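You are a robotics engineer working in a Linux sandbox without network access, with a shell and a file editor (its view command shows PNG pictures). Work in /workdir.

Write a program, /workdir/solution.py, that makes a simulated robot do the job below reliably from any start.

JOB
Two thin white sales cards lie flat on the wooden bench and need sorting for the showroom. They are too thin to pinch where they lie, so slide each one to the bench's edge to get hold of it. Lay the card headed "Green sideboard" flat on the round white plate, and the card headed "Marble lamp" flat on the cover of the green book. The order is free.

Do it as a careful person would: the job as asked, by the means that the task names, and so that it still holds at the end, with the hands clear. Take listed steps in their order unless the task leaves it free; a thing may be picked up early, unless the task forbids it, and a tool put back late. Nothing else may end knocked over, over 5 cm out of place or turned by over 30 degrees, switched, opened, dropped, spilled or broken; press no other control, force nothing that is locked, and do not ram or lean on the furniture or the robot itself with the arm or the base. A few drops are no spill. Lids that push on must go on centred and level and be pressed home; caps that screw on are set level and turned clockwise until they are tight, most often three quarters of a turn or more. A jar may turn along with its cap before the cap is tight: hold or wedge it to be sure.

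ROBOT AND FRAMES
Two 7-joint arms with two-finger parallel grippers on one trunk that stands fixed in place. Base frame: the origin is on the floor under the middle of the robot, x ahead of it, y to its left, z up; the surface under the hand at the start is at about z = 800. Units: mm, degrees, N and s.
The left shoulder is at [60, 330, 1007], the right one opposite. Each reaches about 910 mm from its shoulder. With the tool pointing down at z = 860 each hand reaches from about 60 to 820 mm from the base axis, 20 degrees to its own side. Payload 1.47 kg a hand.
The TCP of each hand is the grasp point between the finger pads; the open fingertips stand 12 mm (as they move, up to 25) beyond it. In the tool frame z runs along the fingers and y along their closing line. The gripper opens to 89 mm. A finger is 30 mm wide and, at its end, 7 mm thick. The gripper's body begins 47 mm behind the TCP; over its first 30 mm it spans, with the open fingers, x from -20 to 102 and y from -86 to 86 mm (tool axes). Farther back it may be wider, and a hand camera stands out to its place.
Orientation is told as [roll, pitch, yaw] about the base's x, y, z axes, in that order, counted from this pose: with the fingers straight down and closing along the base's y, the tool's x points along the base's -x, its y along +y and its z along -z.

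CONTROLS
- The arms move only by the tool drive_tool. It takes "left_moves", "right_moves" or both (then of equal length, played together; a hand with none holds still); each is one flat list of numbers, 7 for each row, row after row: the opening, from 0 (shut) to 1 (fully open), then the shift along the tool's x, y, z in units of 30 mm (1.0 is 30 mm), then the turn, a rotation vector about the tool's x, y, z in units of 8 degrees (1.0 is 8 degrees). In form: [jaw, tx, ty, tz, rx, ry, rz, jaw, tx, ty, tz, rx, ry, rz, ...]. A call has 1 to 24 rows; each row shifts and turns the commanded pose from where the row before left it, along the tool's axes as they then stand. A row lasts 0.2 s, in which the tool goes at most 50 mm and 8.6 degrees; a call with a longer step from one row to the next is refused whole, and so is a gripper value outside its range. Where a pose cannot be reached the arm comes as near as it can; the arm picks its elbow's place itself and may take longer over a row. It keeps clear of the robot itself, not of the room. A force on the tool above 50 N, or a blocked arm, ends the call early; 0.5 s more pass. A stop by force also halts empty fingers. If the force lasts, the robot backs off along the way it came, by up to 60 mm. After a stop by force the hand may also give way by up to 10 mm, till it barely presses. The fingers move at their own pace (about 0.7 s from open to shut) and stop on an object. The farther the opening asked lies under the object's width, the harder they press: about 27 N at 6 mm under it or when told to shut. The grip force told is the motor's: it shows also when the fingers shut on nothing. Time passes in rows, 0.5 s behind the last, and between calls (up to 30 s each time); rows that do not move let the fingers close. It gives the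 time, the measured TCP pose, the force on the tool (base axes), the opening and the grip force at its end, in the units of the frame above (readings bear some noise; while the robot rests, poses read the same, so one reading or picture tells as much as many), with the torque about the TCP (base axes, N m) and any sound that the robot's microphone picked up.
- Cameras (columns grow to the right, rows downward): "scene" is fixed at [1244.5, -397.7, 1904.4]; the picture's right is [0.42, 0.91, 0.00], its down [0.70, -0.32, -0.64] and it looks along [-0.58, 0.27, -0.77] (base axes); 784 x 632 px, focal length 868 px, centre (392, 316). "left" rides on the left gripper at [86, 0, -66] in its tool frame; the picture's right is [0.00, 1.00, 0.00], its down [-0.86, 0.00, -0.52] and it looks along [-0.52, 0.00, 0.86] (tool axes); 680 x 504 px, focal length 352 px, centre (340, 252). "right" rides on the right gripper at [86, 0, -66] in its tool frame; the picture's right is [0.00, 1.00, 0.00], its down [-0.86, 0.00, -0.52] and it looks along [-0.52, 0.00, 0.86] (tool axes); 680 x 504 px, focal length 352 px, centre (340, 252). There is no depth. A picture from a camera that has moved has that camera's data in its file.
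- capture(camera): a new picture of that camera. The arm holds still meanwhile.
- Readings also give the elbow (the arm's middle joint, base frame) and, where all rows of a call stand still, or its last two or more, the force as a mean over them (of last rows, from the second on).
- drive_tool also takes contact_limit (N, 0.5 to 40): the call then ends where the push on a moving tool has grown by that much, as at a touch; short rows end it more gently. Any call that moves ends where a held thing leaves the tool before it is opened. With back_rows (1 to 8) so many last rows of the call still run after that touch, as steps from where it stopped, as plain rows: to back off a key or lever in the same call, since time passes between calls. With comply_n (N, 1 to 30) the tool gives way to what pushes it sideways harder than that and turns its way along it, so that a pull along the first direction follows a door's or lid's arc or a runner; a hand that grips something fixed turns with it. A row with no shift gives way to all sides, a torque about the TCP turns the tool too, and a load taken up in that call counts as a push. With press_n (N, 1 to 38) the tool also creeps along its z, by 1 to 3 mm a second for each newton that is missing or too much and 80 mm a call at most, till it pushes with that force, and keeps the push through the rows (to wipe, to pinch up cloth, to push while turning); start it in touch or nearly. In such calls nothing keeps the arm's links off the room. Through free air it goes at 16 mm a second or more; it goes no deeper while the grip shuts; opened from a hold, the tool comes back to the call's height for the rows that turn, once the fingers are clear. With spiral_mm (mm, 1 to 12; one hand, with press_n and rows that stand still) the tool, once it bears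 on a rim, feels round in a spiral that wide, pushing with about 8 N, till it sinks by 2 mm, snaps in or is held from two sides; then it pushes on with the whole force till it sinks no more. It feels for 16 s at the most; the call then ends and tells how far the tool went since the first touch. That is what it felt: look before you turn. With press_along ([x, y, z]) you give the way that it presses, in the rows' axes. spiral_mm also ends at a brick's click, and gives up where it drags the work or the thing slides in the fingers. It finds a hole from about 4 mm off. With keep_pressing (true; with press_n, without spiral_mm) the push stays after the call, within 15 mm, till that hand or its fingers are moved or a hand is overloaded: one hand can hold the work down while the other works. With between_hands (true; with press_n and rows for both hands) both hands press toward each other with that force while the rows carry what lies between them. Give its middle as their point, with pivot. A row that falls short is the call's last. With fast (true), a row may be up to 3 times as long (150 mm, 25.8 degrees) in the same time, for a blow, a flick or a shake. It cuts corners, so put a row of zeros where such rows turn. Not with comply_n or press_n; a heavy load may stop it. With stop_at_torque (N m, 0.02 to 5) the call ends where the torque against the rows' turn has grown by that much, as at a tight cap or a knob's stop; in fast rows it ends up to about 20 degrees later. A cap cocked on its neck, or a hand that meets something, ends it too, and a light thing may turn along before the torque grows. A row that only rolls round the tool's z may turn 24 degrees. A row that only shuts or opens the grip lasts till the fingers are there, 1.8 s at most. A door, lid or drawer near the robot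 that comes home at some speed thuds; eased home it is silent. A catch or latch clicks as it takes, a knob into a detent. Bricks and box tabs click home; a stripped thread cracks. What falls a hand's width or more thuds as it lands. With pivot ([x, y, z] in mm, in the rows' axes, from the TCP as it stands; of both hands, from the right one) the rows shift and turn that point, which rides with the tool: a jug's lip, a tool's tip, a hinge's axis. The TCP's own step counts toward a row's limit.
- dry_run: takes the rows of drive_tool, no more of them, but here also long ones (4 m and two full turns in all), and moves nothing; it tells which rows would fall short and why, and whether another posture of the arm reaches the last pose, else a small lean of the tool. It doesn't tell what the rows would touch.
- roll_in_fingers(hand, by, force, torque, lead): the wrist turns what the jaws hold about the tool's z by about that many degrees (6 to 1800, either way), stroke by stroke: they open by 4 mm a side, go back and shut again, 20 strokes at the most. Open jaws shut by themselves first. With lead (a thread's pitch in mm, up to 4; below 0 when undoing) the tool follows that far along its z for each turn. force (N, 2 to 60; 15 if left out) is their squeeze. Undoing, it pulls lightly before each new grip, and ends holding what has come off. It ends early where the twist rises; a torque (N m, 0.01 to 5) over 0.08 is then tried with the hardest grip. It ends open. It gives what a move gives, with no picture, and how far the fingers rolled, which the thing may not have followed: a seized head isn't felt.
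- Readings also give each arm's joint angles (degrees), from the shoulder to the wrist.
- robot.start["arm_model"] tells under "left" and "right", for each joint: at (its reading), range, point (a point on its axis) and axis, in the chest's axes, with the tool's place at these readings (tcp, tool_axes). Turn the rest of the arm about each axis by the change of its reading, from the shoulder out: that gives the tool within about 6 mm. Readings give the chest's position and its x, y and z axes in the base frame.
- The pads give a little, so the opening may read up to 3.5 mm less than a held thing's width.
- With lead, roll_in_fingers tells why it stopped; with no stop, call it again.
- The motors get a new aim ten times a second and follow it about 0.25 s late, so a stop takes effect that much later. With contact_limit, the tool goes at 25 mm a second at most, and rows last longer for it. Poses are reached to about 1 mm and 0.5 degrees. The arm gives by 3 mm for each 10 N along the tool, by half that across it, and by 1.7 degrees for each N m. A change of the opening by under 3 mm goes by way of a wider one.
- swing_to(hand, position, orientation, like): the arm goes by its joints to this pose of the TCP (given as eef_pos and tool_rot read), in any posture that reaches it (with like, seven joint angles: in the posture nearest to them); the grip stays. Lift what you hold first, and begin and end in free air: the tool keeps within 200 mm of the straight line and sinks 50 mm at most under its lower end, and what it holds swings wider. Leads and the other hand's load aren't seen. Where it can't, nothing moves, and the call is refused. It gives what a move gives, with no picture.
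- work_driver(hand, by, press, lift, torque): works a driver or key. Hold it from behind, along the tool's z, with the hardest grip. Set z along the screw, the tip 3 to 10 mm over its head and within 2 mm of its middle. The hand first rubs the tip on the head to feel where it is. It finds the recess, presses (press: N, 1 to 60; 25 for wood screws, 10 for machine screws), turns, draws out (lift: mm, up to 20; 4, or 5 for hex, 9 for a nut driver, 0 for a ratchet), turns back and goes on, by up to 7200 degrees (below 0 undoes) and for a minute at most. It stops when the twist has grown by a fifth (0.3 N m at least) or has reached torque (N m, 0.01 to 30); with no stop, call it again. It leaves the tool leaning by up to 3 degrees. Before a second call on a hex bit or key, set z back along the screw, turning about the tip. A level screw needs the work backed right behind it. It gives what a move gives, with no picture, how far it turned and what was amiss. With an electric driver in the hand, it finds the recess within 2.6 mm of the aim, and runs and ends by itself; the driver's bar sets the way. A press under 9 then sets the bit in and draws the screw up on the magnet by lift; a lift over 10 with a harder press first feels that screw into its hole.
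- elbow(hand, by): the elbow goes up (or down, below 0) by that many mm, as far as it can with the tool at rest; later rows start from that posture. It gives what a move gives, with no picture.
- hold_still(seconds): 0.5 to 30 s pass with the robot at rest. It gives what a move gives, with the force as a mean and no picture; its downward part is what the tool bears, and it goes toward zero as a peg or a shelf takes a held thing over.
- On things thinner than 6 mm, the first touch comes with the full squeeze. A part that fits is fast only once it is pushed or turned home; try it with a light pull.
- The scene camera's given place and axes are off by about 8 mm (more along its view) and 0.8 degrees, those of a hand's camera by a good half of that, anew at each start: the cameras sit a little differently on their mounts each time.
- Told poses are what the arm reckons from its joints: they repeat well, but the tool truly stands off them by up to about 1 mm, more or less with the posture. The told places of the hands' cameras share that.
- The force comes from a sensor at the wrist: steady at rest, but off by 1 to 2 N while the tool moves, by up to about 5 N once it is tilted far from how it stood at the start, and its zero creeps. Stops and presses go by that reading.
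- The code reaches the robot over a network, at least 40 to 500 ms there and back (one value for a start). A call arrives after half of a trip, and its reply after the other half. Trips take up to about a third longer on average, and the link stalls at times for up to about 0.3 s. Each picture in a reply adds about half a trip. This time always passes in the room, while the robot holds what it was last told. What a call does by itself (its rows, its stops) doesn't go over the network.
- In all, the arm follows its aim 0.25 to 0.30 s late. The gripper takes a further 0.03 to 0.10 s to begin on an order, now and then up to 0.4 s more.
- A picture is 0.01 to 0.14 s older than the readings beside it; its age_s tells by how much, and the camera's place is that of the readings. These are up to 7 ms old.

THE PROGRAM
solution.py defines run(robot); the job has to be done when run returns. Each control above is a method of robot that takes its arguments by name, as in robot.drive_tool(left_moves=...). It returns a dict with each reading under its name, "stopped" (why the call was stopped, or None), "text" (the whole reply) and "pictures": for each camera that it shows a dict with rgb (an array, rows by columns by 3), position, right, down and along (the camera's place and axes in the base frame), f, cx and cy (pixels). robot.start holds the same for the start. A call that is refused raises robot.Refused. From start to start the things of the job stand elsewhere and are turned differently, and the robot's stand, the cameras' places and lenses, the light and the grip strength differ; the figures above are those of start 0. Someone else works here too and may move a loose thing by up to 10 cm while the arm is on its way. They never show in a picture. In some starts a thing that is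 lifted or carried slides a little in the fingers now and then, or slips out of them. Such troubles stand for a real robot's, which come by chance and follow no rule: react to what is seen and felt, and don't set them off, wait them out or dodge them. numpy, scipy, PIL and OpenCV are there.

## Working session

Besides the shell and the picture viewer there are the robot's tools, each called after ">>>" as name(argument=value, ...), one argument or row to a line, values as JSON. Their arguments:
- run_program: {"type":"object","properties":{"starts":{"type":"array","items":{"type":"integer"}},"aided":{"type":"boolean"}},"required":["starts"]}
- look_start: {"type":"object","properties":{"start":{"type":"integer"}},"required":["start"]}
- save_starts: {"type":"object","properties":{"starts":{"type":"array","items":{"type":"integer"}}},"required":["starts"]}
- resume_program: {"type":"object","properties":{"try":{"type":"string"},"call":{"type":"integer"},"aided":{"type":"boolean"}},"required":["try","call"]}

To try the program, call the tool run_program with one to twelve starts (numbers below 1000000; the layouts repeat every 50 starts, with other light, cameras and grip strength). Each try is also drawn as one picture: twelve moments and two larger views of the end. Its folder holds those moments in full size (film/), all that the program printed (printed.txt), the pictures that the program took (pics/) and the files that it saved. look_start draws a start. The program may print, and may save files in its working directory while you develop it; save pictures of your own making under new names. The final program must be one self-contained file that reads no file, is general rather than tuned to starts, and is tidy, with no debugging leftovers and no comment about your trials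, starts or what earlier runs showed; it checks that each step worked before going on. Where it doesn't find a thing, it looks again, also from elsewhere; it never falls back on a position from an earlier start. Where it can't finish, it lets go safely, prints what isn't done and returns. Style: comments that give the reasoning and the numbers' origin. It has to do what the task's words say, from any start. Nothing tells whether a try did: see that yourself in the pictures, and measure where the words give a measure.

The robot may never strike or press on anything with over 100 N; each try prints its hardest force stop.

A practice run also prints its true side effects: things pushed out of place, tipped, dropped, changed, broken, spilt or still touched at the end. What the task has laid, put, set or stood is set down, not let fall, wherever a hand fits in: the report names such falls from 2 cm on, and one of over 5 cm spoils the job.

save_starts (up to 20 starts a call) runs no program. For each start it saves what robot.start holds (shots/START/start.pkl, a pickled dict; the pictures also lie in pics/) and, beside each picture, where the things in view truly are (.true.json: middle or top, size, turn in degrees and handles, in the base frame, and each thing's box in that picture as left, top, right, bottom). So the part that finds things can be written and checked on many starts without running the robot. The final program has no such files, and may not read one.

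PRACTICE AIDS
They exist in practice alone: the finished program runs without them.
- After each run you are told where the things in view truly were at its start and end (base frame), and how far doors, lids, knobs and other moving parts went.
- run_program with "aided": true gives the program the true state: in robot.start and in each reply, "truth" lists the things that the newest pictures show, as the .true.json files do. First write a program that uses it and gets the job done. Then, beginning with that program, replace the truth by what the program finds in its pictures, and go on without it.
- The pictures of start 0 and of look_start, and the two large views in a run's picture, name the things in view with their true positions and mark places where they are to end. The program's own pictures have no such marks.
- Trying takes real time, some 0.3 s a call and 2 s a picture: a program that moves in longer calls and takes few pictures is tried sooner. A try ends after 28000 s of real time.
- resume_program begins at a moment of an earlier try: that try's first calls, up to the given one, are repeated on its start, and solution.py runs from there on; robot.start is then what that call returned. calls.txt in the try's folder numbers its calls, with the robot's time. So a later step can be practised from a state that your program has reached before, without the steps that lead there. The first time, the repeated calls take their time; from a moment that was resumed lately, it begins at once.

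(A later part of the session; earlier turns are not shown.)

```bash
cd /workdir && cat dev/build.sh && dev/build.sh && wc -l solution.py dev/p_*.py
```

```text
#!/bin/bash
# build.sh [dbg [extra]] : assemble solution.py
cd /workdir; cat dev/p_head.py dev/p_see.py dev/p_move.py dev/p_job.py > solution.py
[ -n "$1" ] && cat dev/p_dbg.py >> solution.py
[ -n "$2" ] && cat dev/$2 >> solution.py
python3 -c "import ast;ast.parse(open('solution.py').read())"
  1067 solution.py
    53 dev/p_dbg.py
    88 dev/p_head.py
   527 dev/p_job.py
   154 dev/p_move.py
   298 dev/p_see.py
  2187 total
```

```bash
cd /workdir && cat dev/p_head.py dev/p_see.py
```

```text
"""Sort two sales cards: slide each to the bench's edge, pinch it there and lay it on its place.

For each card:
  1. The shut fingertips press on it and drag it till about 30 mm of it stand out over the edge.
  2. The hand turns nearly level, feels for the bench's front with its lower finger and pinches the card.
  3. The other hand's camera watches from above (a hand's own camera sees a held card edge-on) and
     measures the card in the fingers and the plate or book under it.
  4. The card's far end is set down first; the near end then slides down the lower finger.
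After each card, and after any trouble, everything is looked for anew and the next step chosen from that.

Units: mm, degrees, N; base frame unless said otherwise.
"""
from collections import namedtuple

import cv2
import numpy as np
from scipy.optimize import least_squares
from scipy.spatial.transform import Rotation

JOBS = {"Green sideboard": "plate", "Marble lamp": "book"}

# The things' sizes, measured in the pictures.
BENCH_Z = 800.0                      # as the task gives it; refined by sight and by touch
EDGE_RADIUS = 6.0                    # the rounding between the bench's top and its front
CARD = np.array([63.5, 38.0])        # half sizes: a 5 x 3 inch card
CARD_BORDER = CARD - 3.8             # the dark line printed round its face
BOOK = np.array([100.0, 70.0])       # half sizes of the cover
PLATE_RADIUS = 99.0
TOP = {"book": 28.0, "plate": 20.0}  # the cover and the rim over the bench
REST = {"book": 28.0, "plate": 9.5}  # a laid card over the bench; on the plate its corners lie on the slope

UP = np.array([0.0, 0.0, 1.0])

# A place and three axes (the columns). A card's axes: along its length, across it, out of its face.
Pose = namedtuple("Pose", "at axes")


class Trouble(Exception):
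    """A step did not work; the hands withdraw and everything is looked for again."""


def turn(rotation_vector):
    return Rotation.from_rotvec(rotation_vector, degrees=True).as_matrix()


def heading_to(yaw):
    """The level unit vector at this angle from the base's x."""
    return turn(UP * yaw)[:, 0]


def yaw_of(vector):
    return float(np.degrees(np.arctan2(vector[1], vector[0])))


def tilt_of(pose):
    return float(np.degrees(np.arccos(min(1.0, abs(pose.axes[2, 2])))))


def level(vector):
    return np.array([vector[0], vector[1], 0.0])


def apart(a, b):
    """The distance between two places as seen from above."""
    return float(np.hypot(a[0] - b[0], a[1] - b[1]))


def place(pose, points):
    """Points given in a pose's own plane, in the base frame."""
    return pose.at + points @ pose.axes[:, :2].T


def rectangle(half, spacing):
    """Points along a rectangle's sides, clear of its corners, and their outward normals."""
    points, normals = [], []
    for normal in np.array([(1.0, 0.0), (0.0, 1.0), (-1.0, 0.0), (0.0, -1.0)]):
        along = np.array([-normal[1], normal[0]])
        reach = abs(along @ half) - 3
        for step in np.linspace(-reach, reach, int(2 * reach / spacing) + 1):
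            points.append(normal * half + along * step)
            normals.append(normal)
    return np.array(points), np.array(normals)


def corners(pose, half=CARD):
    return place(pose, half * np.array([(1, 1), (-1, 1), (-1, -1), (1, -1)]))


# ---------------------------------------------------------------- seeing

ROUND = np.array([heading_to(angle)[:2] for angle in range(0, 360, 3)])
OUTLINES = {"card": rectangle(CARD_BORDER, 2.0), "book": rectangle(BOOK, 4.0),
            "plate": (ROUND * PLATE_RADIUS, ROUND)}

# A fitted outline: its pose, the share of it that was seen, and where (pixels; indices into the outline).
Fit = namedtuple("Fit", "pose seen pixels index")


def tones(rgb):
    """Per pixel, in logarithms: red over blue, green over both, brightness.

    A colour cast only adds a constant to these and shade only changes the last."""
    r, g, b = cv2.split(np.log(cv2.GaussianBlur(rgb.astype(np.float32), (0, 0), 0.8) + 4))
    return np.dstack([r - b, g - (r + b) / 2, (r + g + b) / 3])


def wood_tone(rgb):
    """The bench's tones, from a picture in which it makes up most of the brighter half."""
    values = tones(rgb).reshape(-1, 3)
    return np.median(values[values[:, 2] > np.median(values[:, 2])], axis=0)


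def ramp(value, zero, one):
    return np.clip((value - zero) / (one - zero), 0, 1).astype(np.float32)


class View:
    """A picture from a hand's camera, sorted into wood, white and green."""

    def __init__(self, picture, wood, mount):
        self.focal, self.centre = picture["f"], np.array([picture["cx"], picture["cy"]])
        self.told = Pose(np.array(picture["position"], float),
                         np.column_stack([picture["right"], picture["down"], picture["along"]]))
        self.mount = mount
        self.grey = picture["rgb"].astype(np.float32).mean(axis=2)
        # Against the bench, white measures (-0.36, -0.06, +0.3) and the book's cloth (-0.27, +0.03, -0.35);
        # the bench itself stays within 0.07 in the first and falls to -0.6 in shade. The limits lie between.
        warmth, greenness, light = cv2.split(tones(picture["rgb"]) - wood.astype(np.float32))
        self.wood = ramp(warmth, -0.24, -0.08) * ramp(light, -1.1, -0.8)
        self.white = ramp(warmth, -0.12, -0.24) * ramp(greenness, 0.0, -0.03) * ramp(light, -0.7, -0.4)
        self.green = ramp(warmth, -0.08, -0.2) * ramp(greenness, -0.035, -0.005) * ramp(light, -1.2, -0.9)

    def camera(self, mount=None):
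        """Where the camera is: as told, put right by its mount's error (a shift and a turn in its own axes)."""
        mount = self.mount if mount is None else mount
        return Pose(self.told.at + self.told.axes @ mount[:3], self.told.axes @ turn(mount[3:]))

    def pixels(self, points):
        camera = self.camera()
        local = (points - camera.at) @ camera.axes
        return self.centre + self.focal * local[..., :2] / np.maximum(local[..., 2:], 1.0)

    def on_plane(self, pixels, pose, mount=None):
        """Where the rays through these pixels meet a pose's plane, in that plane's own coordinates."""
        camera = self.camera(mount)
        rays = np.column_stack([(pixels - self.centre) / self.focal, np.ones(len(pixels))])
        rays = rays @ camera.axes.T @ pose.axes
        eye = (camera.at - pose.at) @ pose.axes
        return eye[:2] - rays[:, :2] * eye[2] / rays[:, 2:]

    def sample(self, layer, pixels):
        """A layer's values at these pixels; 0 outside the picture."""
        return cv2.remap(layer, pixels.astype(np.float32), None, cv2.INTER_LINEAR)

    def smooth_grey(self, point, blur):
        """The grey picture, blurred by so many mm as measured at a point."""
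        sigma = blur * self.focal / np.linalg.norm(point - self.camera().at)
        return cv2.GaussianBlur(self.grey, (0, 0), max(sigma, 0.3))


def grid(pose, half, step):
    """A grid on a pose's plane: its rows follow the pose's second axis, its columns the first."""
    first, second = np.meshgrid(np.arange(-half[0], half[0], step), np.arange(-half[1], half[1], step))
    return place(pose, np.dstack([first, second]))


def ink_map(grey, size):
    """How much darker than the paper round them the strokes thinner than so many cells are."""
    paper = cv2.morphologyEx(grey, cv2.MORPH_CLOSE, np.ones((size, size), np.uint8))
    return (paper - grey) / (paper + 10)


def propose(view, kind, plane, half, most):
    """The likeliest rough poses of a thing in a plane, by sliding its outline over the rectified picture."""
    cell = 2.0
    if kind == "card":
        # The printed border shows on any ground, the white plate included. It is a faint line
        # (6 % of contrast with the softest lens), so it is picked out at twice the resolution.
        fine = view.pixels(grid(plane, half, cell / 2))
        paper = cv2.morphologyEx(view.sample(view.white, fine), cv2.MORPH_CLOSE, np.ones((5, 5), np.uint8))
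        ink = ramp(ink_map(view.sample(view.smooth_grey(plane.at, 0.4), fine), 5), 0.025, 0.07) * paper
        ink = cv2.GaussianBlur(cv2.dilate(ink, np.ones((3, 3), np.uint8)), (0, 0), 1.2)
        layers = [(ink[::2, ::2], 0.0), ((paper * (1 - ink))[::2, ::2], -19.0)]
    else:
        pixels = view.pixels(grid(plane, half, cell))
        # Beside the book's cover the pale edges of its pages may show.
        inside, outside = (view.green, view.wood + view.white) if kind == "book" else (view.white, view.wood)
        layers = [(view.sample(inside, pixels), -6.0), (view.sample(outside, pixels), 7.0)]
    points, normals = OUTLINES[kind]
    radius = int(np.linalg.norm(points, axis=1).max() / cell) + 6
    best = np.zeros(layers[0][0].shape, np.float32)
    best_yaw = np.zeros_like(best)
    for yaw in [0] if kind == "plate" else range(0, 180, 4):
        score = np.ones_like(best)
        for layer, offset in layers:
            cells = np.rint((points + offset * normals) @ turn(UP * yaw)[:2, :2].T / cell).astype(int) + radius
            stencil = np.zeros((2 * radius + 1, 2 * radius + 1), np.float32)
            np.add.at(stencil, (cells[:, 1], cells[:, 0]), 1 / len(cells))
            score *= cv2.filter2D(layer, -1, stencil, borderType=cv2.BORDER_CONSTANT)
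        best_yaw[score > best] = yaw
        best = np.maximum(best, score)
    poses = []
    while len(poses) < most and best.max() > 0.15:  # 0.15: some 40 % of the outline fit both layers
        row, column = np.unravel_index(best.argmax(), best.shape)
        at = place(plane, np.array([column, row]) * cell - half)
        poses.append(Pose(at, plane.axes @ turn(UP * best_yaw[row, column])))
        cv2.circle(best, (int(column), int(row)), 12, 0, -1)
    return poses


def outline(view, kind, pose):
    """A thing's outline in its own plane. Where a side of the book faces the camera, it is that side's foot."""
    points, normals = OUTLINES[kind]
    if kind == "book":
        eye = (view.camera().at - pose.at) @ pose.axes
        facing = ((eye[:2] - points) * normals).sum(axis=1, keepdims=True) > 0
        points = points + facing * (eye[:2] - points) * TOP["book"] / (eye[2] + TOP["book"])
    return points, normals


def trace(view, kind, pose, reach):
    """Looks across the expected outline, so far to each side, for the true one. Gives pixels and indices."""
    points, normals = outline(view, kind, pose)
    step = 0.25
    gap = int((1.9 if kind == "card" else 3.0) / step)  # the paper beside the line; the two sides of an edge
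    offsets = np.arange(-reach - gap * step, reach + (gap + 0.5) * step, step)
    pixels = view.pixels(place(pose, points[:, None] + offsets[None, :, None] * normals[:, None]))
    inner, middle, outer = slice(None, -2 * gap), slice(gap, -gap), slice(2 * gap, None)
    if kind == "card":
        grey = cv2.blur(view.sample(view.smooth_grey(pose.at, 0.25), pixels), (1, 3))  # joins a dotted line
        white = view.sample(view.white, pixels)
        paper = np.minimum(grey[:, inner], grey[:, outer])
        response = (paper - grey[:, middle]) / (paper + 10) * np.minimum(white[:, inner], white[:, outer])
        least = 0.02
    else:
        wood = view.sample(view.wood, pixels)
        inside = view.sample(view.green + view.white if kind == "book" else view.white, pixels)
        change = cv2.blur(wood, (gap, 1))
        response = np.minimum(inside[:, inner], wood[:, outer]) * (change[:, outer] - change[:, inner])
        response = cv2.blur(response, (2 * gap + 1, 1))
        least = 0.3
    index = np.flatnonzero(response.max(axis=1) > least)
    return pixels[index, response[index].argmax(axis=1) + gap], index


def moved(pose, change):
    """A pose shifted and turned in its own axes."""
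    return Pose(pose.at + pose.axes @ change[:3], pose.axes @ turn(change[3:]))


def misfit(view, kind, pose, pixels, index, mount=None):
    """How far traced points lie outside the outline of a thing at this pose."""
    points, normals = outline(view, kind, pose)
    return ((view.on_plane(pixels, pose, mount) - points[index]) * normals[index]).sum(axis=1)


def fit(view, kind, guess):
    """Refines a rough pose. A card may also rise and tilt; the plate and the book stand on the bench."""
    freedom = np.array([30, 30, 8, 4, 4, 20] if kind == "card" else [30, 30, 1, 0.02, 0.02, 20])
    change = np.zeros(6)
    for reach in (5.0, 3.0, 1.5) if kind == "card" else (22.0, 12.0, 6.0, 4.0):
        pixels, index = trace(view, kind, moved(guess, change), reach)
        if len(index) < 20:
            return Fit(guess, 0.0, pixels, index)
        change = least_squares(
            lambda c: np.r_[misfit(view, kind, moved(guess, c), pixels, index), 0.3 * c / freedom],
            change, loss="cauchy", f_scale=reach / 4, max_nfev=15).x
    pose = moved(guess, change)
    good = abs(misfit(view, kind, pose, pixels, index)) < (0.8 if kind == "card" else 3.0)
    return Fit(pose, good.sum() / len(OUTLINES[kind][0]), pixels[good], index[good])


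def detect(view, kind, planes, half, least):
    """The things of a kind near these planes of whose outline at least that share shows, the best seen first."""
    fits = [fit(view, kind, guess) for plane in planes
            for guess in propose(view, kind, plane, np.array(half, float), 4 if kind == "card" else 1)]
    found = []
    for one in sorted(fits, key=lambda f: -f.seen):
        # Two sides of a card and a line of its print also pass for over half of a card, overlapping the true one.
        if one.seen >= least and all(apart(one.pose.at, f.pose.at) > 50 for f in found):
            found.append(one)
    return found


def word_shape(ink):
    """A line of print cut to its bounds and brought to a standard size and contrast."""
    rows = np.flatnonzero(np.sort(ink, axis=1)[:, -4] > 0.35)
    columns = np.flatnonzero(ink.max(axis=0) > 0.35)
    if len(rows) < 8 or len(columns) < 40:
        return None
    line = cv2.resize(ink[rows[0]:rows[-1] + 1, columns[0]:columns[-1] + 1], (120, 16), interpolation=cv2.INTER_AREA)
    line = cv2.GaussianBlur(line, (0, 0), 1.0)
    return (line - line.mean()) / line.std()


def typeset(text):
    page = np.zeros((90, 40 * len(text)), np.uint8)
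    cv2.putText(page, text, (10, 60), cv2.FONT_HERSHEY_COMPLEX, 1.6, 255, 3)
    return word_shape(page.astype(np.float32) / 255)


def likeness(seen, wanted):
    """How alike two lines of print are, 1 at best; letters may shift a little, as they do between typefaces."""
    cost = ((seen[:, :, None] - wanted[:, None, :]) ** 2).mean(axis=0)
    size = len(cost)
    total = np.full((size + 1, size + 1), np.inf)
    total[0, 0] = 0
    for i in range(size):
        for j in range(max(0, i - 5), min(size, i + 6)):
            total[i + 1, j + 1] = cost[i, j] + min(total[i, j], total[i, j + 1] + 0.3, total[i + 1, j] + 0.3)
    return 1 - total[-1, -1] / size / 2


def read_heading(view, pose):
    """Which of the job's headings the card bears, or None where neither stands out."""
    scores = dict.fromkeys(JOBS, 0.0)
    for end_up in (0, 180):
        # The heading fills the band from 2 to 16 mm inside the border along one long side.
        axes = pose.axes @ turn(UP * end_up)
        band = Pose(pose.at + axes[:, 1] * (CARD_BORDER[1] - 9), axes)
        grey = view.sample(view.smooth_grey(pose.at, 0.2), view.pixels(grid(band, (CARD_BORDER[0] - 4, 7.2), 0.4)))
        ink = ink_map(grey[::-1], 15)
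        shape = word_shape(ink / max(np.percentile(ink, 98), 0.05))
        if shape is not None:
            for name in JOBS:
                scores[name] = max(scores[name], likeness(shape, typeset(name)))
    second, first = sorted(JOBS, key=scores.get)
    return first if scores[first] > 0.6 and scores[first] > scores[second] + 0.08 else None


def find_edge(view, around, half):
    """The bench's front edge as a pose (first axis into the bench, second along the edge), or None.

    It is the straight line at which the wood begins as seen from the robot. The camera has to be over
    the bench; from farther back the wood would begin at the lower side of the bench's front."""
    points = grid(around, half, 0.5)[::6]
    pixels = view.pixels(points)
    wood = cv2.erode((view.sample(view.wood, pixels) > 0.5).astype(np.uint8), np.ones((1, 9), np.uint8), anchor=(0, 0))
    shown = view.sample(np.ones_like(view.wood), pixels) > 0.99
    rows, first = np.arange(len(points)), wood.argmax(axis=1)
    usable = (first > 16) & shown[rows, first - 16] & (view.sample(view.white, pixels)[rows, first - 6] < 0.5)
    x, y = points[rows, first][usable, :2].T
    if len(x) < 20:
        return None
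    # Of the lines within 10 degrees of the base's y, the one with the most points; fingers give slanted ones.
    slopes = np.tan(np.radians(np.arange(-10, 10.1, 0.5)))
    offsets = x - slopes[:, None] * y
    near = abs(offsets[:, :, None] - offsets[:, None, :]) < 1.8
    inliers = near[np.unravel_index(near.sum(axis=2).argmax(), offsets.shape)]
    if inliers.sum() < 20 or np.ptp(y[inliers]) < 0.5 * half[1]:
        return None
    slope, offset = np.polyfit(y[inliers], x[inliers], 1)
    middle = y[inliers].mean()
    at, axes = np.array([offset + slope * middle, middle, around.at[2]]), turn(-UP * np.degrees(np.arctan(slope)))
    inside, _, above = (view.camera().at - at) @ axes
    if inside < 0:
        return None
    # The line of sight is a tangent to the rounding: the flatter it is, the farther in the bench seems to end.
    return Pose(at - axes[:, 0] * EDGE_RADIUS * (1 - np.tan(np.arctan2(above, inside) / 2)), axes)


def solve_mount(sightings):
    """The error of a camera's mount and the card's pose, from (view, fit) pairs of one card lying flat.

    Gives None where the views disagree, as they do when the card was moved between them."""
    card = sightings[0][1].pose
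    card = Pose(card.at, turn(UP * yaw_of(card.axes[:, 0])))

    def card_at(unknowns):
        return moved(card, np.r_[unknowns[6:9], 0, 0, unknowns[9]])

    def errors(unknowns):
        # The card looks the same turned end for end, so each fit keeps its own numbering of the outline.
        flat = card_at(unknowns)
        return np.concatenate([
            misfit(view, "card", moved(flat, np.r_[np.zeros(5), 180 * (f.pose.axes[:, 0] @ card.axes[:, 0] < 0)]),
                   f.pixels, f.index, unknowns[:6]) for view, f in sightings])

    # The task gives the size of the error: about 4.5 mm and 0.45 degrees.
    usual = np.array([4.5, 4.5, 4.5, 0.45, 0.45, 0.45])
    unknowns = least_squares(lambda u: np.r_[errors(u), 2 * u[:6] / usual], np.zeros(10)).x
    if np.sqrt(np.mean(errors(unknowns) ** 2)) > 0.8:
        return None
    return unknowns[:6], card_at(unknowns)
```

```bash
cd /workdir && cat dev/p_move.py; sed -n 1,230p dev/p_job.py
```

```text
# ---------------------------------------------------------------- moving

TIP = 24.7                            # the fingertips beyond the TCP, shut or nearly; felt on the bench
FULL_GAP = 89.0
DRAG_FORCE = 8.0
CAMERA = np.array([86.0, 0.0, -66.0])  # in the tool's axes; it looks 31 degrees toward the fingers
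POINTING_DOWN = np.diag([-1.0, 1.0, -1.0])  # the tool's axes at roll, pitch and yaw 0

# The arm keeps its elbow near where it finds it. From this posture (camera on the hand's far side) every
# joint stays well inside its range through dragging, pinching and laying down; it is the same for both arms.
REST_JOINTS = [44.0, -53.0, -29.0, 127.0, -30.0, 83.0, 21.0]


def camera_on_top(pitch, yaw):
    """Tool axes: pointing toward yaw, so far below level, the fingers side by side and the camera above."""
    return turn(UP * yaw) @ turn([0, pitch, 0]) @ np.array([[0.0, 0, 1], [0, -1, 0], [1, 0, 0]])


class Arm:
    """One arm: straight moves, touching, dragging and looking."""

    def __init__(self, robot, name, readings):
        self.robot, self.name, self.readings = robot, name, readings
        self.side = 1 if name == "left" else -1
        self.shoulder = np.array([60.0, 330.0 * self.side, 1007.0])
        self.gap = FULL_GAP
        self.held = None  # the pose of a pinched card in the tool's axes
        self.wood = wood_tone(robot.start["pictures"][name]["rgb"])
        self.mount = np.zeros(6)
        # High and to its own side, out of the other arm's way.
        self.rest = Pose(np.array([390.0, 380.0 * self.side, 1150.0]), camera_on_top(70, 0))

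    @property
    def pose(self):
        angles = self.readings[self.name + "_tool_rot"]
        return Pose(np.array(self.readings[self.name + "_eef_pos"], float),
                    Rotation.from_euler("xyz", angles, degrees=True).as_matrix() @ POINTING_DOWN)

    def bearing(self, point):
        return yaw_of(point - self.shoulder)

    def jaws_level(self, pitch, yaw):
        """Tool axes with one finger above the other and the camera toward the robot's middle."""
        return camera_on_top(pitch, yaw) @ turn(UP * 90 * self.side)

    def face_up(self, axes):
        """With the jaws level: the normal of the pads' plane that points upward."""
        return -self.side * axes[:, 1]

    def rows(self, goals, step, turn_step):
        """drive_tool rows along straight lines from the present pose through the goals."""
        rows, (at, axes) = [], self.pose
        for goal in goals:
            shift = goal.at - at
            spin = Rotation.from_matrix(axes.T @ goal.axes).as_rotvec(degrees=True)
            count = int(np.ceil(max(np.linalg.norm(shift) / step, np.linalg.norm(spin) / turn_step, 1)))
            for _ in range(count):
                rows.append([self.gap / FULL_GAP, *(shift @ axes / count / 30), *(spin / count / 8)])
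                axes = axes @ turn(spin / count)
            at = goal.at
        return rows

    def moves(self, rows):
        return {self.name + "_moves": [float(value) for row in rows for value in row]}

    def drive(self, rows, **options):
        """Plays rows, 24 to a call. Gives why they were stopped, or None."""
        for first in range(0, len(rows), 24):
            reply = self.robot.drive_tool(**self.moves(rows[first:first + 24]), **options)
            self.readings.update(reply)
            if reply["stopped"]:
                return reply["stopped"]
        return None

    def can_reach(self, *goals):
        return "every row is in reach" in self.robot.dry_run(**self.moves(self.rows(goals, 200, 40)[:24]))["text"]

    def move(self, *goals, step=45.0, turn_step=8.0, touch=None):
        """Goes through the goals. With touch (N) it stops at a touch, and tells whether there was one."""
        options = {"contact_limit": touch} if touch else {}
        stopped = self.drive(self.rows(goals, step, turn_step), **options)
        if stopped and "held thing left" in stopped:
            if self.held:
                self.held = None
                raise Trouble("the card slipped out of the fingers")
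            stopped = self.drive(self.rows(goals[-1:], step, turn_step), **options)
        if stopped and touch and "changed by as much as was asked" in stopped:
            return True
        if stopped:
            raise Trouble(f"the {self.name} arm was {stopped}")
        off_turn = Rotation.from_matrix(self.pose.axes.T @ goals[-1].axes).magnitude()
        if np.linalg.norm(self.pose.at - goals[-1].at) > 6 or np.degrees(off_turn) > 4:
            raise Trouble(f"the {self.name} arm fell short of {goals[-1].at.round()}")
        return False

    def lift(self, height):
        """Rises from whatever it touches. After a press the arm springs some mm, so the end is not checked."""
        at, axes = self.pose
        self.drive(self.rows([Pose(at + UP * 12, axes)], 4, 8)
                   + self.rows([Pose(at + UP * max(height - 12, 0), axes)], 30, 8))

    def set_gap(self, gap):
        self.gap = gap
        return self.drive([[gap / FULL_GAP] + [0.0] * 6] * 3)

    def drag(self, by):
        """With the fingertips on a card, presses and moves by so much. Tells whether it went all the way.

        The card creeps under the fingertips, the more the faster they go: with 8 N at 9 mm/s it lags by 3 %.
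        Its friction (4 N) bends the arm back by 3 mm, so the rows go that much farther and return. Should a
        fingertip catch, the limit ends the pull; at this pace the stop's delay adds only 15 N."""
        still = [[0.0] * 7]
        self.drive(still * 6, press_n=DRAG_FORCE)
        at, axes = self.pose
        rows = self.rows([Pose(at + by + by / np.linalg.norm(by) * 3, axes), Pose(at + by, axes)], 1.8, 8)
        return not self.drive(rows + still, press_n=DRAG_FORCE, contact_limit=12)

    def park(self):
        """Goes to the rest pose, and back into the rest posture if the elbow has wandered."""
        joints = self.name + "_joint angles"
        if np.linalg.norm(self.pose.at - self.rest.at) > 5:
            self.gap = FULL_GAP
            # At the start the camera is on the near side; the swing below takes it round the way the wrist allows.
            facing = self.pose.axes[:, 0] @ self.rest.axes[:, 0] > -0.5
            goal = self.rest if facing else Pose(self.rest.at, self.pose.axes)
            # Wherever this ends, it is higher than it began; the swing does the rest.
            self.drive(self.rows([goal], 45, 8))
        if np.abs(np.subtract(self.readings[joints], REST_JOINTS)).max() > 15:
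            angles = Rotation.from_matrix(self.rest.axes @ POINTING_DOWN).as_euler("xyz", degrees=True)
            self.readings.update(self.robot.swing_to(
                hand=self.name, position=self.rest.at.tolist(), orientation=angles.tolist(), like=REST_JOINTS))

    def view(self):
        return View(self.robot.capture(camera=self.name)["pictures"][self.name], self.wood, self.mount)

    def vantage(self, point, height, back, yaw):
        """The tool's pose that has the camera so high over a point and so far back from it, facing yaw.

        The point then shows 8 degrees above the picture's middle, clear of the fingers."""
        axes = camera_on_top(np.degrees(np.arctan2(height, back)) - 31 + 8, yaw)
        return Pose(point + UP * height - heading_to(yaw) * back - axes @ CAMERA, axes)

    def go_to_see(self, point, height, back=0.0, yaw=None):
        """Takes the camera over a point; where that is out of reach, to as near as it gets."""
        yaw = self.bearing(point) if yaw is None else yaw
        for more in (0, 60, -60, 120, -120, 200):
            goal = self.vantage(point, height, back + more, yaw)
            if self.can_reach(goal):
                self.gap = FULL_GAP
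                self.move(goal)
                return
        raise Trouble(f"the {self.name} camera cannot get over {point.round()}")


# ---------------------------------------------------------------- the job

CARD_RIM = np.vstack([rectangle(CARD, 4.0)[0], CARD * np.array([(1, 1), (-1, 1), (-1, -1), (1, -1)])])
FINGER_HALF_WIDTH = 15.0
OVERHANG = 30.0      # of the card's middle line: the pads are 38 mm long
STAYS_ON = 14.0      # the card's middle stays this far inside the edge: its rounding and thrice the error of sight
PRESS_BEHIND = 12.0  # the fingertips press this far beyond the card's middle, so they stay over the bench
PINCH_GAP = 22.0     # the opening round a card
PINCH_PITCH = 8.0    # as level as the arm gets over the robot's own stand when the bench is at its nearest
RAMP_PITCH = 46.0    # steep enough for the card to slide off the pad and the knuckle to clear the plate's rim
KNUCKLE = (42.5, 61.5)  # the gripper's lowest point at that opening: behind and below the TCP; felt on the bench

# Where along the edge a hand can pinch, counted toward its own side, with a cost in mm of dragging. Farther
# out its own shoulder is in the way and in the middle the robot's mast; beyond that it reaches across.
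PINCH_SPOTS = [(105, 0), (88, 15), (122, 15), (-90, 300), (-120, 300)]

# Where to look for things whose place is not known: the front of the bench, its back, then in between and aside.
SEARCH_POINTS = [(420, 150), (420, -150), (660, 230), (660, -130), (450, 330), (450, -330), (440, 20),
                 (660, 40), (660, 400), (660, -330), (540, 150), (540, -150)]


def outside_by(kind, pose, points):
    """How far points lie outside a thing, seen from above; below 0 inside it."""
    local = (points - pose.at) @ turn(UP * yaw_of(pose.axes[:, 0]))[:, :2]
    if kind == "plate":
        return np.linalg.norm(local, axis=-1) - PLATE_RADIUS
    beyond = abs(local) - (BOOK if kind == "book" else CARD)
    return np.linalg.norm(np.maximum(beyond, 0), axis=-1) + np.minimum(beyond.max(axis=-1), 0)


def stands_out(card, direction, width):
    """How far a card reaches from its middle in a direction, within a band so wide to each side."""
    rim = place(card, CARD_RIM) - card.at
    return (rim @ direction)[abs(rim @ np.cross(card.axes[:, 2], direction)) <= width].max()


class Job:
    def __init__(self, robot):
        self.robot = robot
        readings = dict(robot.start)
        self.left, self.right = Arm(robot, "left", readings), Arm(robot, "right", readings)
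        self.bench = BENCH_Z
        self.edge = None
        self.things = {}  # poses by heading, "plate" and "book"
        self.calibrated = set()
        self.nudges = dict.fromkeys(JOBS, 0)
        self.carrying = None  # the heading of the card last taken up

    def other(self, arm):
        return self.right if arm is self.left else self.left

    def arm_for(self, point):
        return self.left if point[1] > 0 else self.right

    def carrier(self, name):
        """The hand that lays a card: each serves the place that lies more to its side."""
        between = (self.things["plate"].at[1] + self.things["book"].at[1]) / 2
        return self.left if self.things[JOBS[name]].at[1] > between else self.right

    def plane(self, point, height):
        return Pose(np.array([point[0], point[1], self.bench + height]), np.eye(3))

    # ------------------------------------------------------------ finding things

    def look(self, point, height, arm=None, back=40.0, yaw=None):
        """A picture from above a point of the bench, with the other hand out of the way."""
        arm = arm or self.arm_for(point)
        self.other(arm).park()
        arm.go_to_see(self.plane(point, 0).at, height, back, yaw)
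        return arm.view()

    def lying_cards(self, view, point, half):
        """The cards round a point, on the bench or on something, by heading (None: could not be read)."""
        fits = detect(view, "card", [self.plane(point, 3), self.plane(point, 22)], (half, half), 0.65)
        return {read_heading(view, f.pose): f for f in reversed(fits)}

    def find_place(self, view, kind, point, half, least):
        fits = detect(view, kind, [self.plane(point, TOP[kind])], (half, half), least)
        return fits[0].pose if fits else None

    def survey(self):
        """Looks for everything anew: where it was last seen, then at card-like glimpses, then all over."""
        wanted = [*JOBS, "plate", "book"]
        last_seen, found, glimpses = dict(self.things), {}, []
        search = list(SEARCH_POINTS)
        for _ in range(len(search) + 8):
            missing = [name for name in wanted if name not in found]
            if not missing and self.edge:
                self.things = found
                return
            hint = next((name for name in missing if name in last_seen), None)
            if hint:
                point, height = last_seen.pop(hint).at, 320
            elif glimpses and any(name in JOBS for name in missing):
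                point, height = glimpses.pop(), 240
            elif search:
                point, height = search.pop(0), 340
            else:
                break
            view = self.look(point, height, yaw=0)
            for name, card in self.lying_cards(view, point, 330).items():
                if name and card.seen > 0.8:
                    found.setdefault(name, card.pose)
                elif name not in found and height > 240 and all(
                        apart(card.pose.at, pose.at) > 40 for key, pose in found.items() if key in JOBS):
                    glimpses.append(card.pose.at)
            for kind in TOP:
                pose = None if kind in found else self.find_place(view, kind, point, 330, 0.75)
                if pose:
                    found[kind] = pose
            self.edge = self.edge or find_edge(view, self.plane((point[0] - 80, point[1]), 0), (160, 280))
        self.things.update(found)
        raise Trouble("not found: " + (", ".join(name for name in wanted if name not in found) or "the bench's edge"))

    def calibrate(self, arm):
        """Measures how a camera sits on its mount, from one card seen from three directions."""
        flat = [self.things[name] for name in JOBS if self.lies_on_bench(name)]
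        if not flat:
            return
        point = min(flat, key=lambda card: apart(card.at, arm.shoulder)).at
        sightings = []
        for height, back, swing in ((330, 40, 0), (200, -100, 40), (200, -100, -40)):
            view = self.look(point, height, arm, back, arm.bearing(point) + swing)
            fits = detect(view, "card", [self.plane(point, 0)], (110, 110), 0.8)
            if not fits:
                raise Trouble("a card is no longer where it was")
            sightings.append((view, fits[0]))
        solved = solve_mount(sightings)
        if not solved:
            raise Trouble("three views of a card disagree")
        arm.mount, card = solved
        self.bench, self.edge = float(card.at[2]), None
        self.calibrated.add(arm)

    # ------------------------------------------------------------ judging

    def room(self, name, points, kinds=None):
        """How far points are from the things other than the named card."""
        return np.min([outside_by(kind, pose, points) for kind, pose in self.things.items()
                       if kind != name and (kinds is None or kind in kinds)], axis=0)

    def lies_on_bench(self, name):
        card = self.things[name]
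        # A corner can lie under the plate's rim; a card that leans on the plate or the book tilts by over 8 degrees.
        return tilt_of(card) < 5 and self.room(name, card.at, TOP) > 0

    def is_laid(self, name):
        """Whether a card lies flat in the middle of its plate or book."""
        card, kind = self.things[name], JOBS[name]
        off = apart(card.at, self.things[kind].at)
        over = outside_by(kind, self.things[kind], corners(card)).max()
        # 12 mm off its middle, the plate's slope tilts a card by 4 degrees. Across the book a card barely fits.
        centred = off < 12 if kind == "plate" else over < -1 or off < 5
        return tilt_of(card) < 8 and (centred or self.nudges[name] >= 2 and over < 8)

    # ------------------------------------------------------------ sliding

    def on_edge(self, y):
        sideways = self.edge.axes[:, 1]
        return self.edge.at + sideways * (y - self.edge.at[1]) / sideways[1]

    def brink(self, card, along):
        """Where a card's middle has to be for the pinch, at this y on the edge."""
        inward = self.edge.axes[:, 0]
        return self.on_edge(along) + inward * max(STAYS_ON, stands_out(card, -inward, 2.5) - OVERHANG)

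    def route(self, name):
        """The cheapest way for a card to the edge, straight or by one bend, that touches nothing on the bench.

        Gives (cost, bends, y on the edge), or None."""
        card = self.things[name]
        rim = (np.vstack([place(card, CARD_RIM[::3]), corners(card)]) - card.at) * [1, 1, 0]
        needed = min(12.0, self.room(name, card.at + rim).min() - 1)

        def free(start, end):
            way = np.linspace(start, end, int(apart(start, end) / 8) + 2)
            return self.room(name, way[:, None] + rim).min() >= needed

        bends = [self.edge.at + self.edge.axes @ (inward, y - self.edge.at[1], 0)
                 for inward in range(40, 330, 30) for y in range(-450, 451, 30)]
        options = []
        for spot, cost in PINCH_SPOTS:
            along = spot * self.carrier(name).side
            end = self.brink(card, along)
            if self.room(name, end + rim).min() >= 10:
                options.append((cost + apart(card.at, end), [], along, end))
                options += [(cost + 30 + apart(card.at, b) + apart(b, end), [b], along, end) for b in bends]
        for cost, way, along, end in sorted(options, key=lambda option: option[0]):
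            stops = [card.at, *way, end]
            if all(free(a, b) for a, b in zip(stops, stops[1:])):
                return cost, way, along
        return None

    def press_on(self, arm, card, offset, axes):
        """Sets the shut fingertips on a card, beside its middle by an offset."""
        spot = card.at + offset
        spot[2] -= offset @ card.axes[:, 2] / card.axes[2, 2]
        above = np.array([spot[0], spot[1], max(spot[2] + 15, self.bench + TOP["book"] + 12) + TIP])
        if arm.pose.at[2] < above[2] - 3:
            arm.lift(above[2] - arm.pose.at[2])
        arm.gap = 0.0
        arm.move(Pose(above, axes))
        if not arm.move(Pose(spot + UP * (TIP - 10), axes), step=5, touch=3):
            raise Trouble("the fingertips found no card under them")
        if abs(arm.pose.at[2] - TIP - spot[2]) > 8:
            raise Trouble("the fingertips met something other than the card")

    def slide(self, name, stops, offset):
        """Drags a card through the stops, each a function from its pose to (where to, whether it is there).

        Between the pulls the dragging hand's own camera checks where the card has got to."""
        planned = self.things[name]
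        arm = self.arm_for(planned.at)
        card = self.lying_cards(self.look(planned.at, 220, arm, 0, 0), planned.at, 190).get(name)
        if not card:
            raise Trouble(f'"{name}" is not where it was')
        self.things[name] = card = card.pose
        if apart(card.at, planned.at) > 10:
            raise Trouble(f'"{name}" has been moved')
        # The camera looks back at the edge. Far in, where tall things stand behind, it is turned aside.
        far_in = (card.at - self.edge.at) @ self.edge.axes[:, 0] > 280
        axes = camera_on_top(90, -80 * arm.side if far_in else 0)
        self.press_on(arm, card, offset, axes)
        for _ in range(24):
            view = arm.view()
            fits = detect(view, "card", [card], (110, 110), 0.45)
            if not fits or apart(fits[0].pose.at, card.at) > 22:
                raise Trouble(f'"{name}" is not under the fingertips')
            self.things[name] = card = fits[0].pose
            near_edge = self.on_edge(card.at[1])
```

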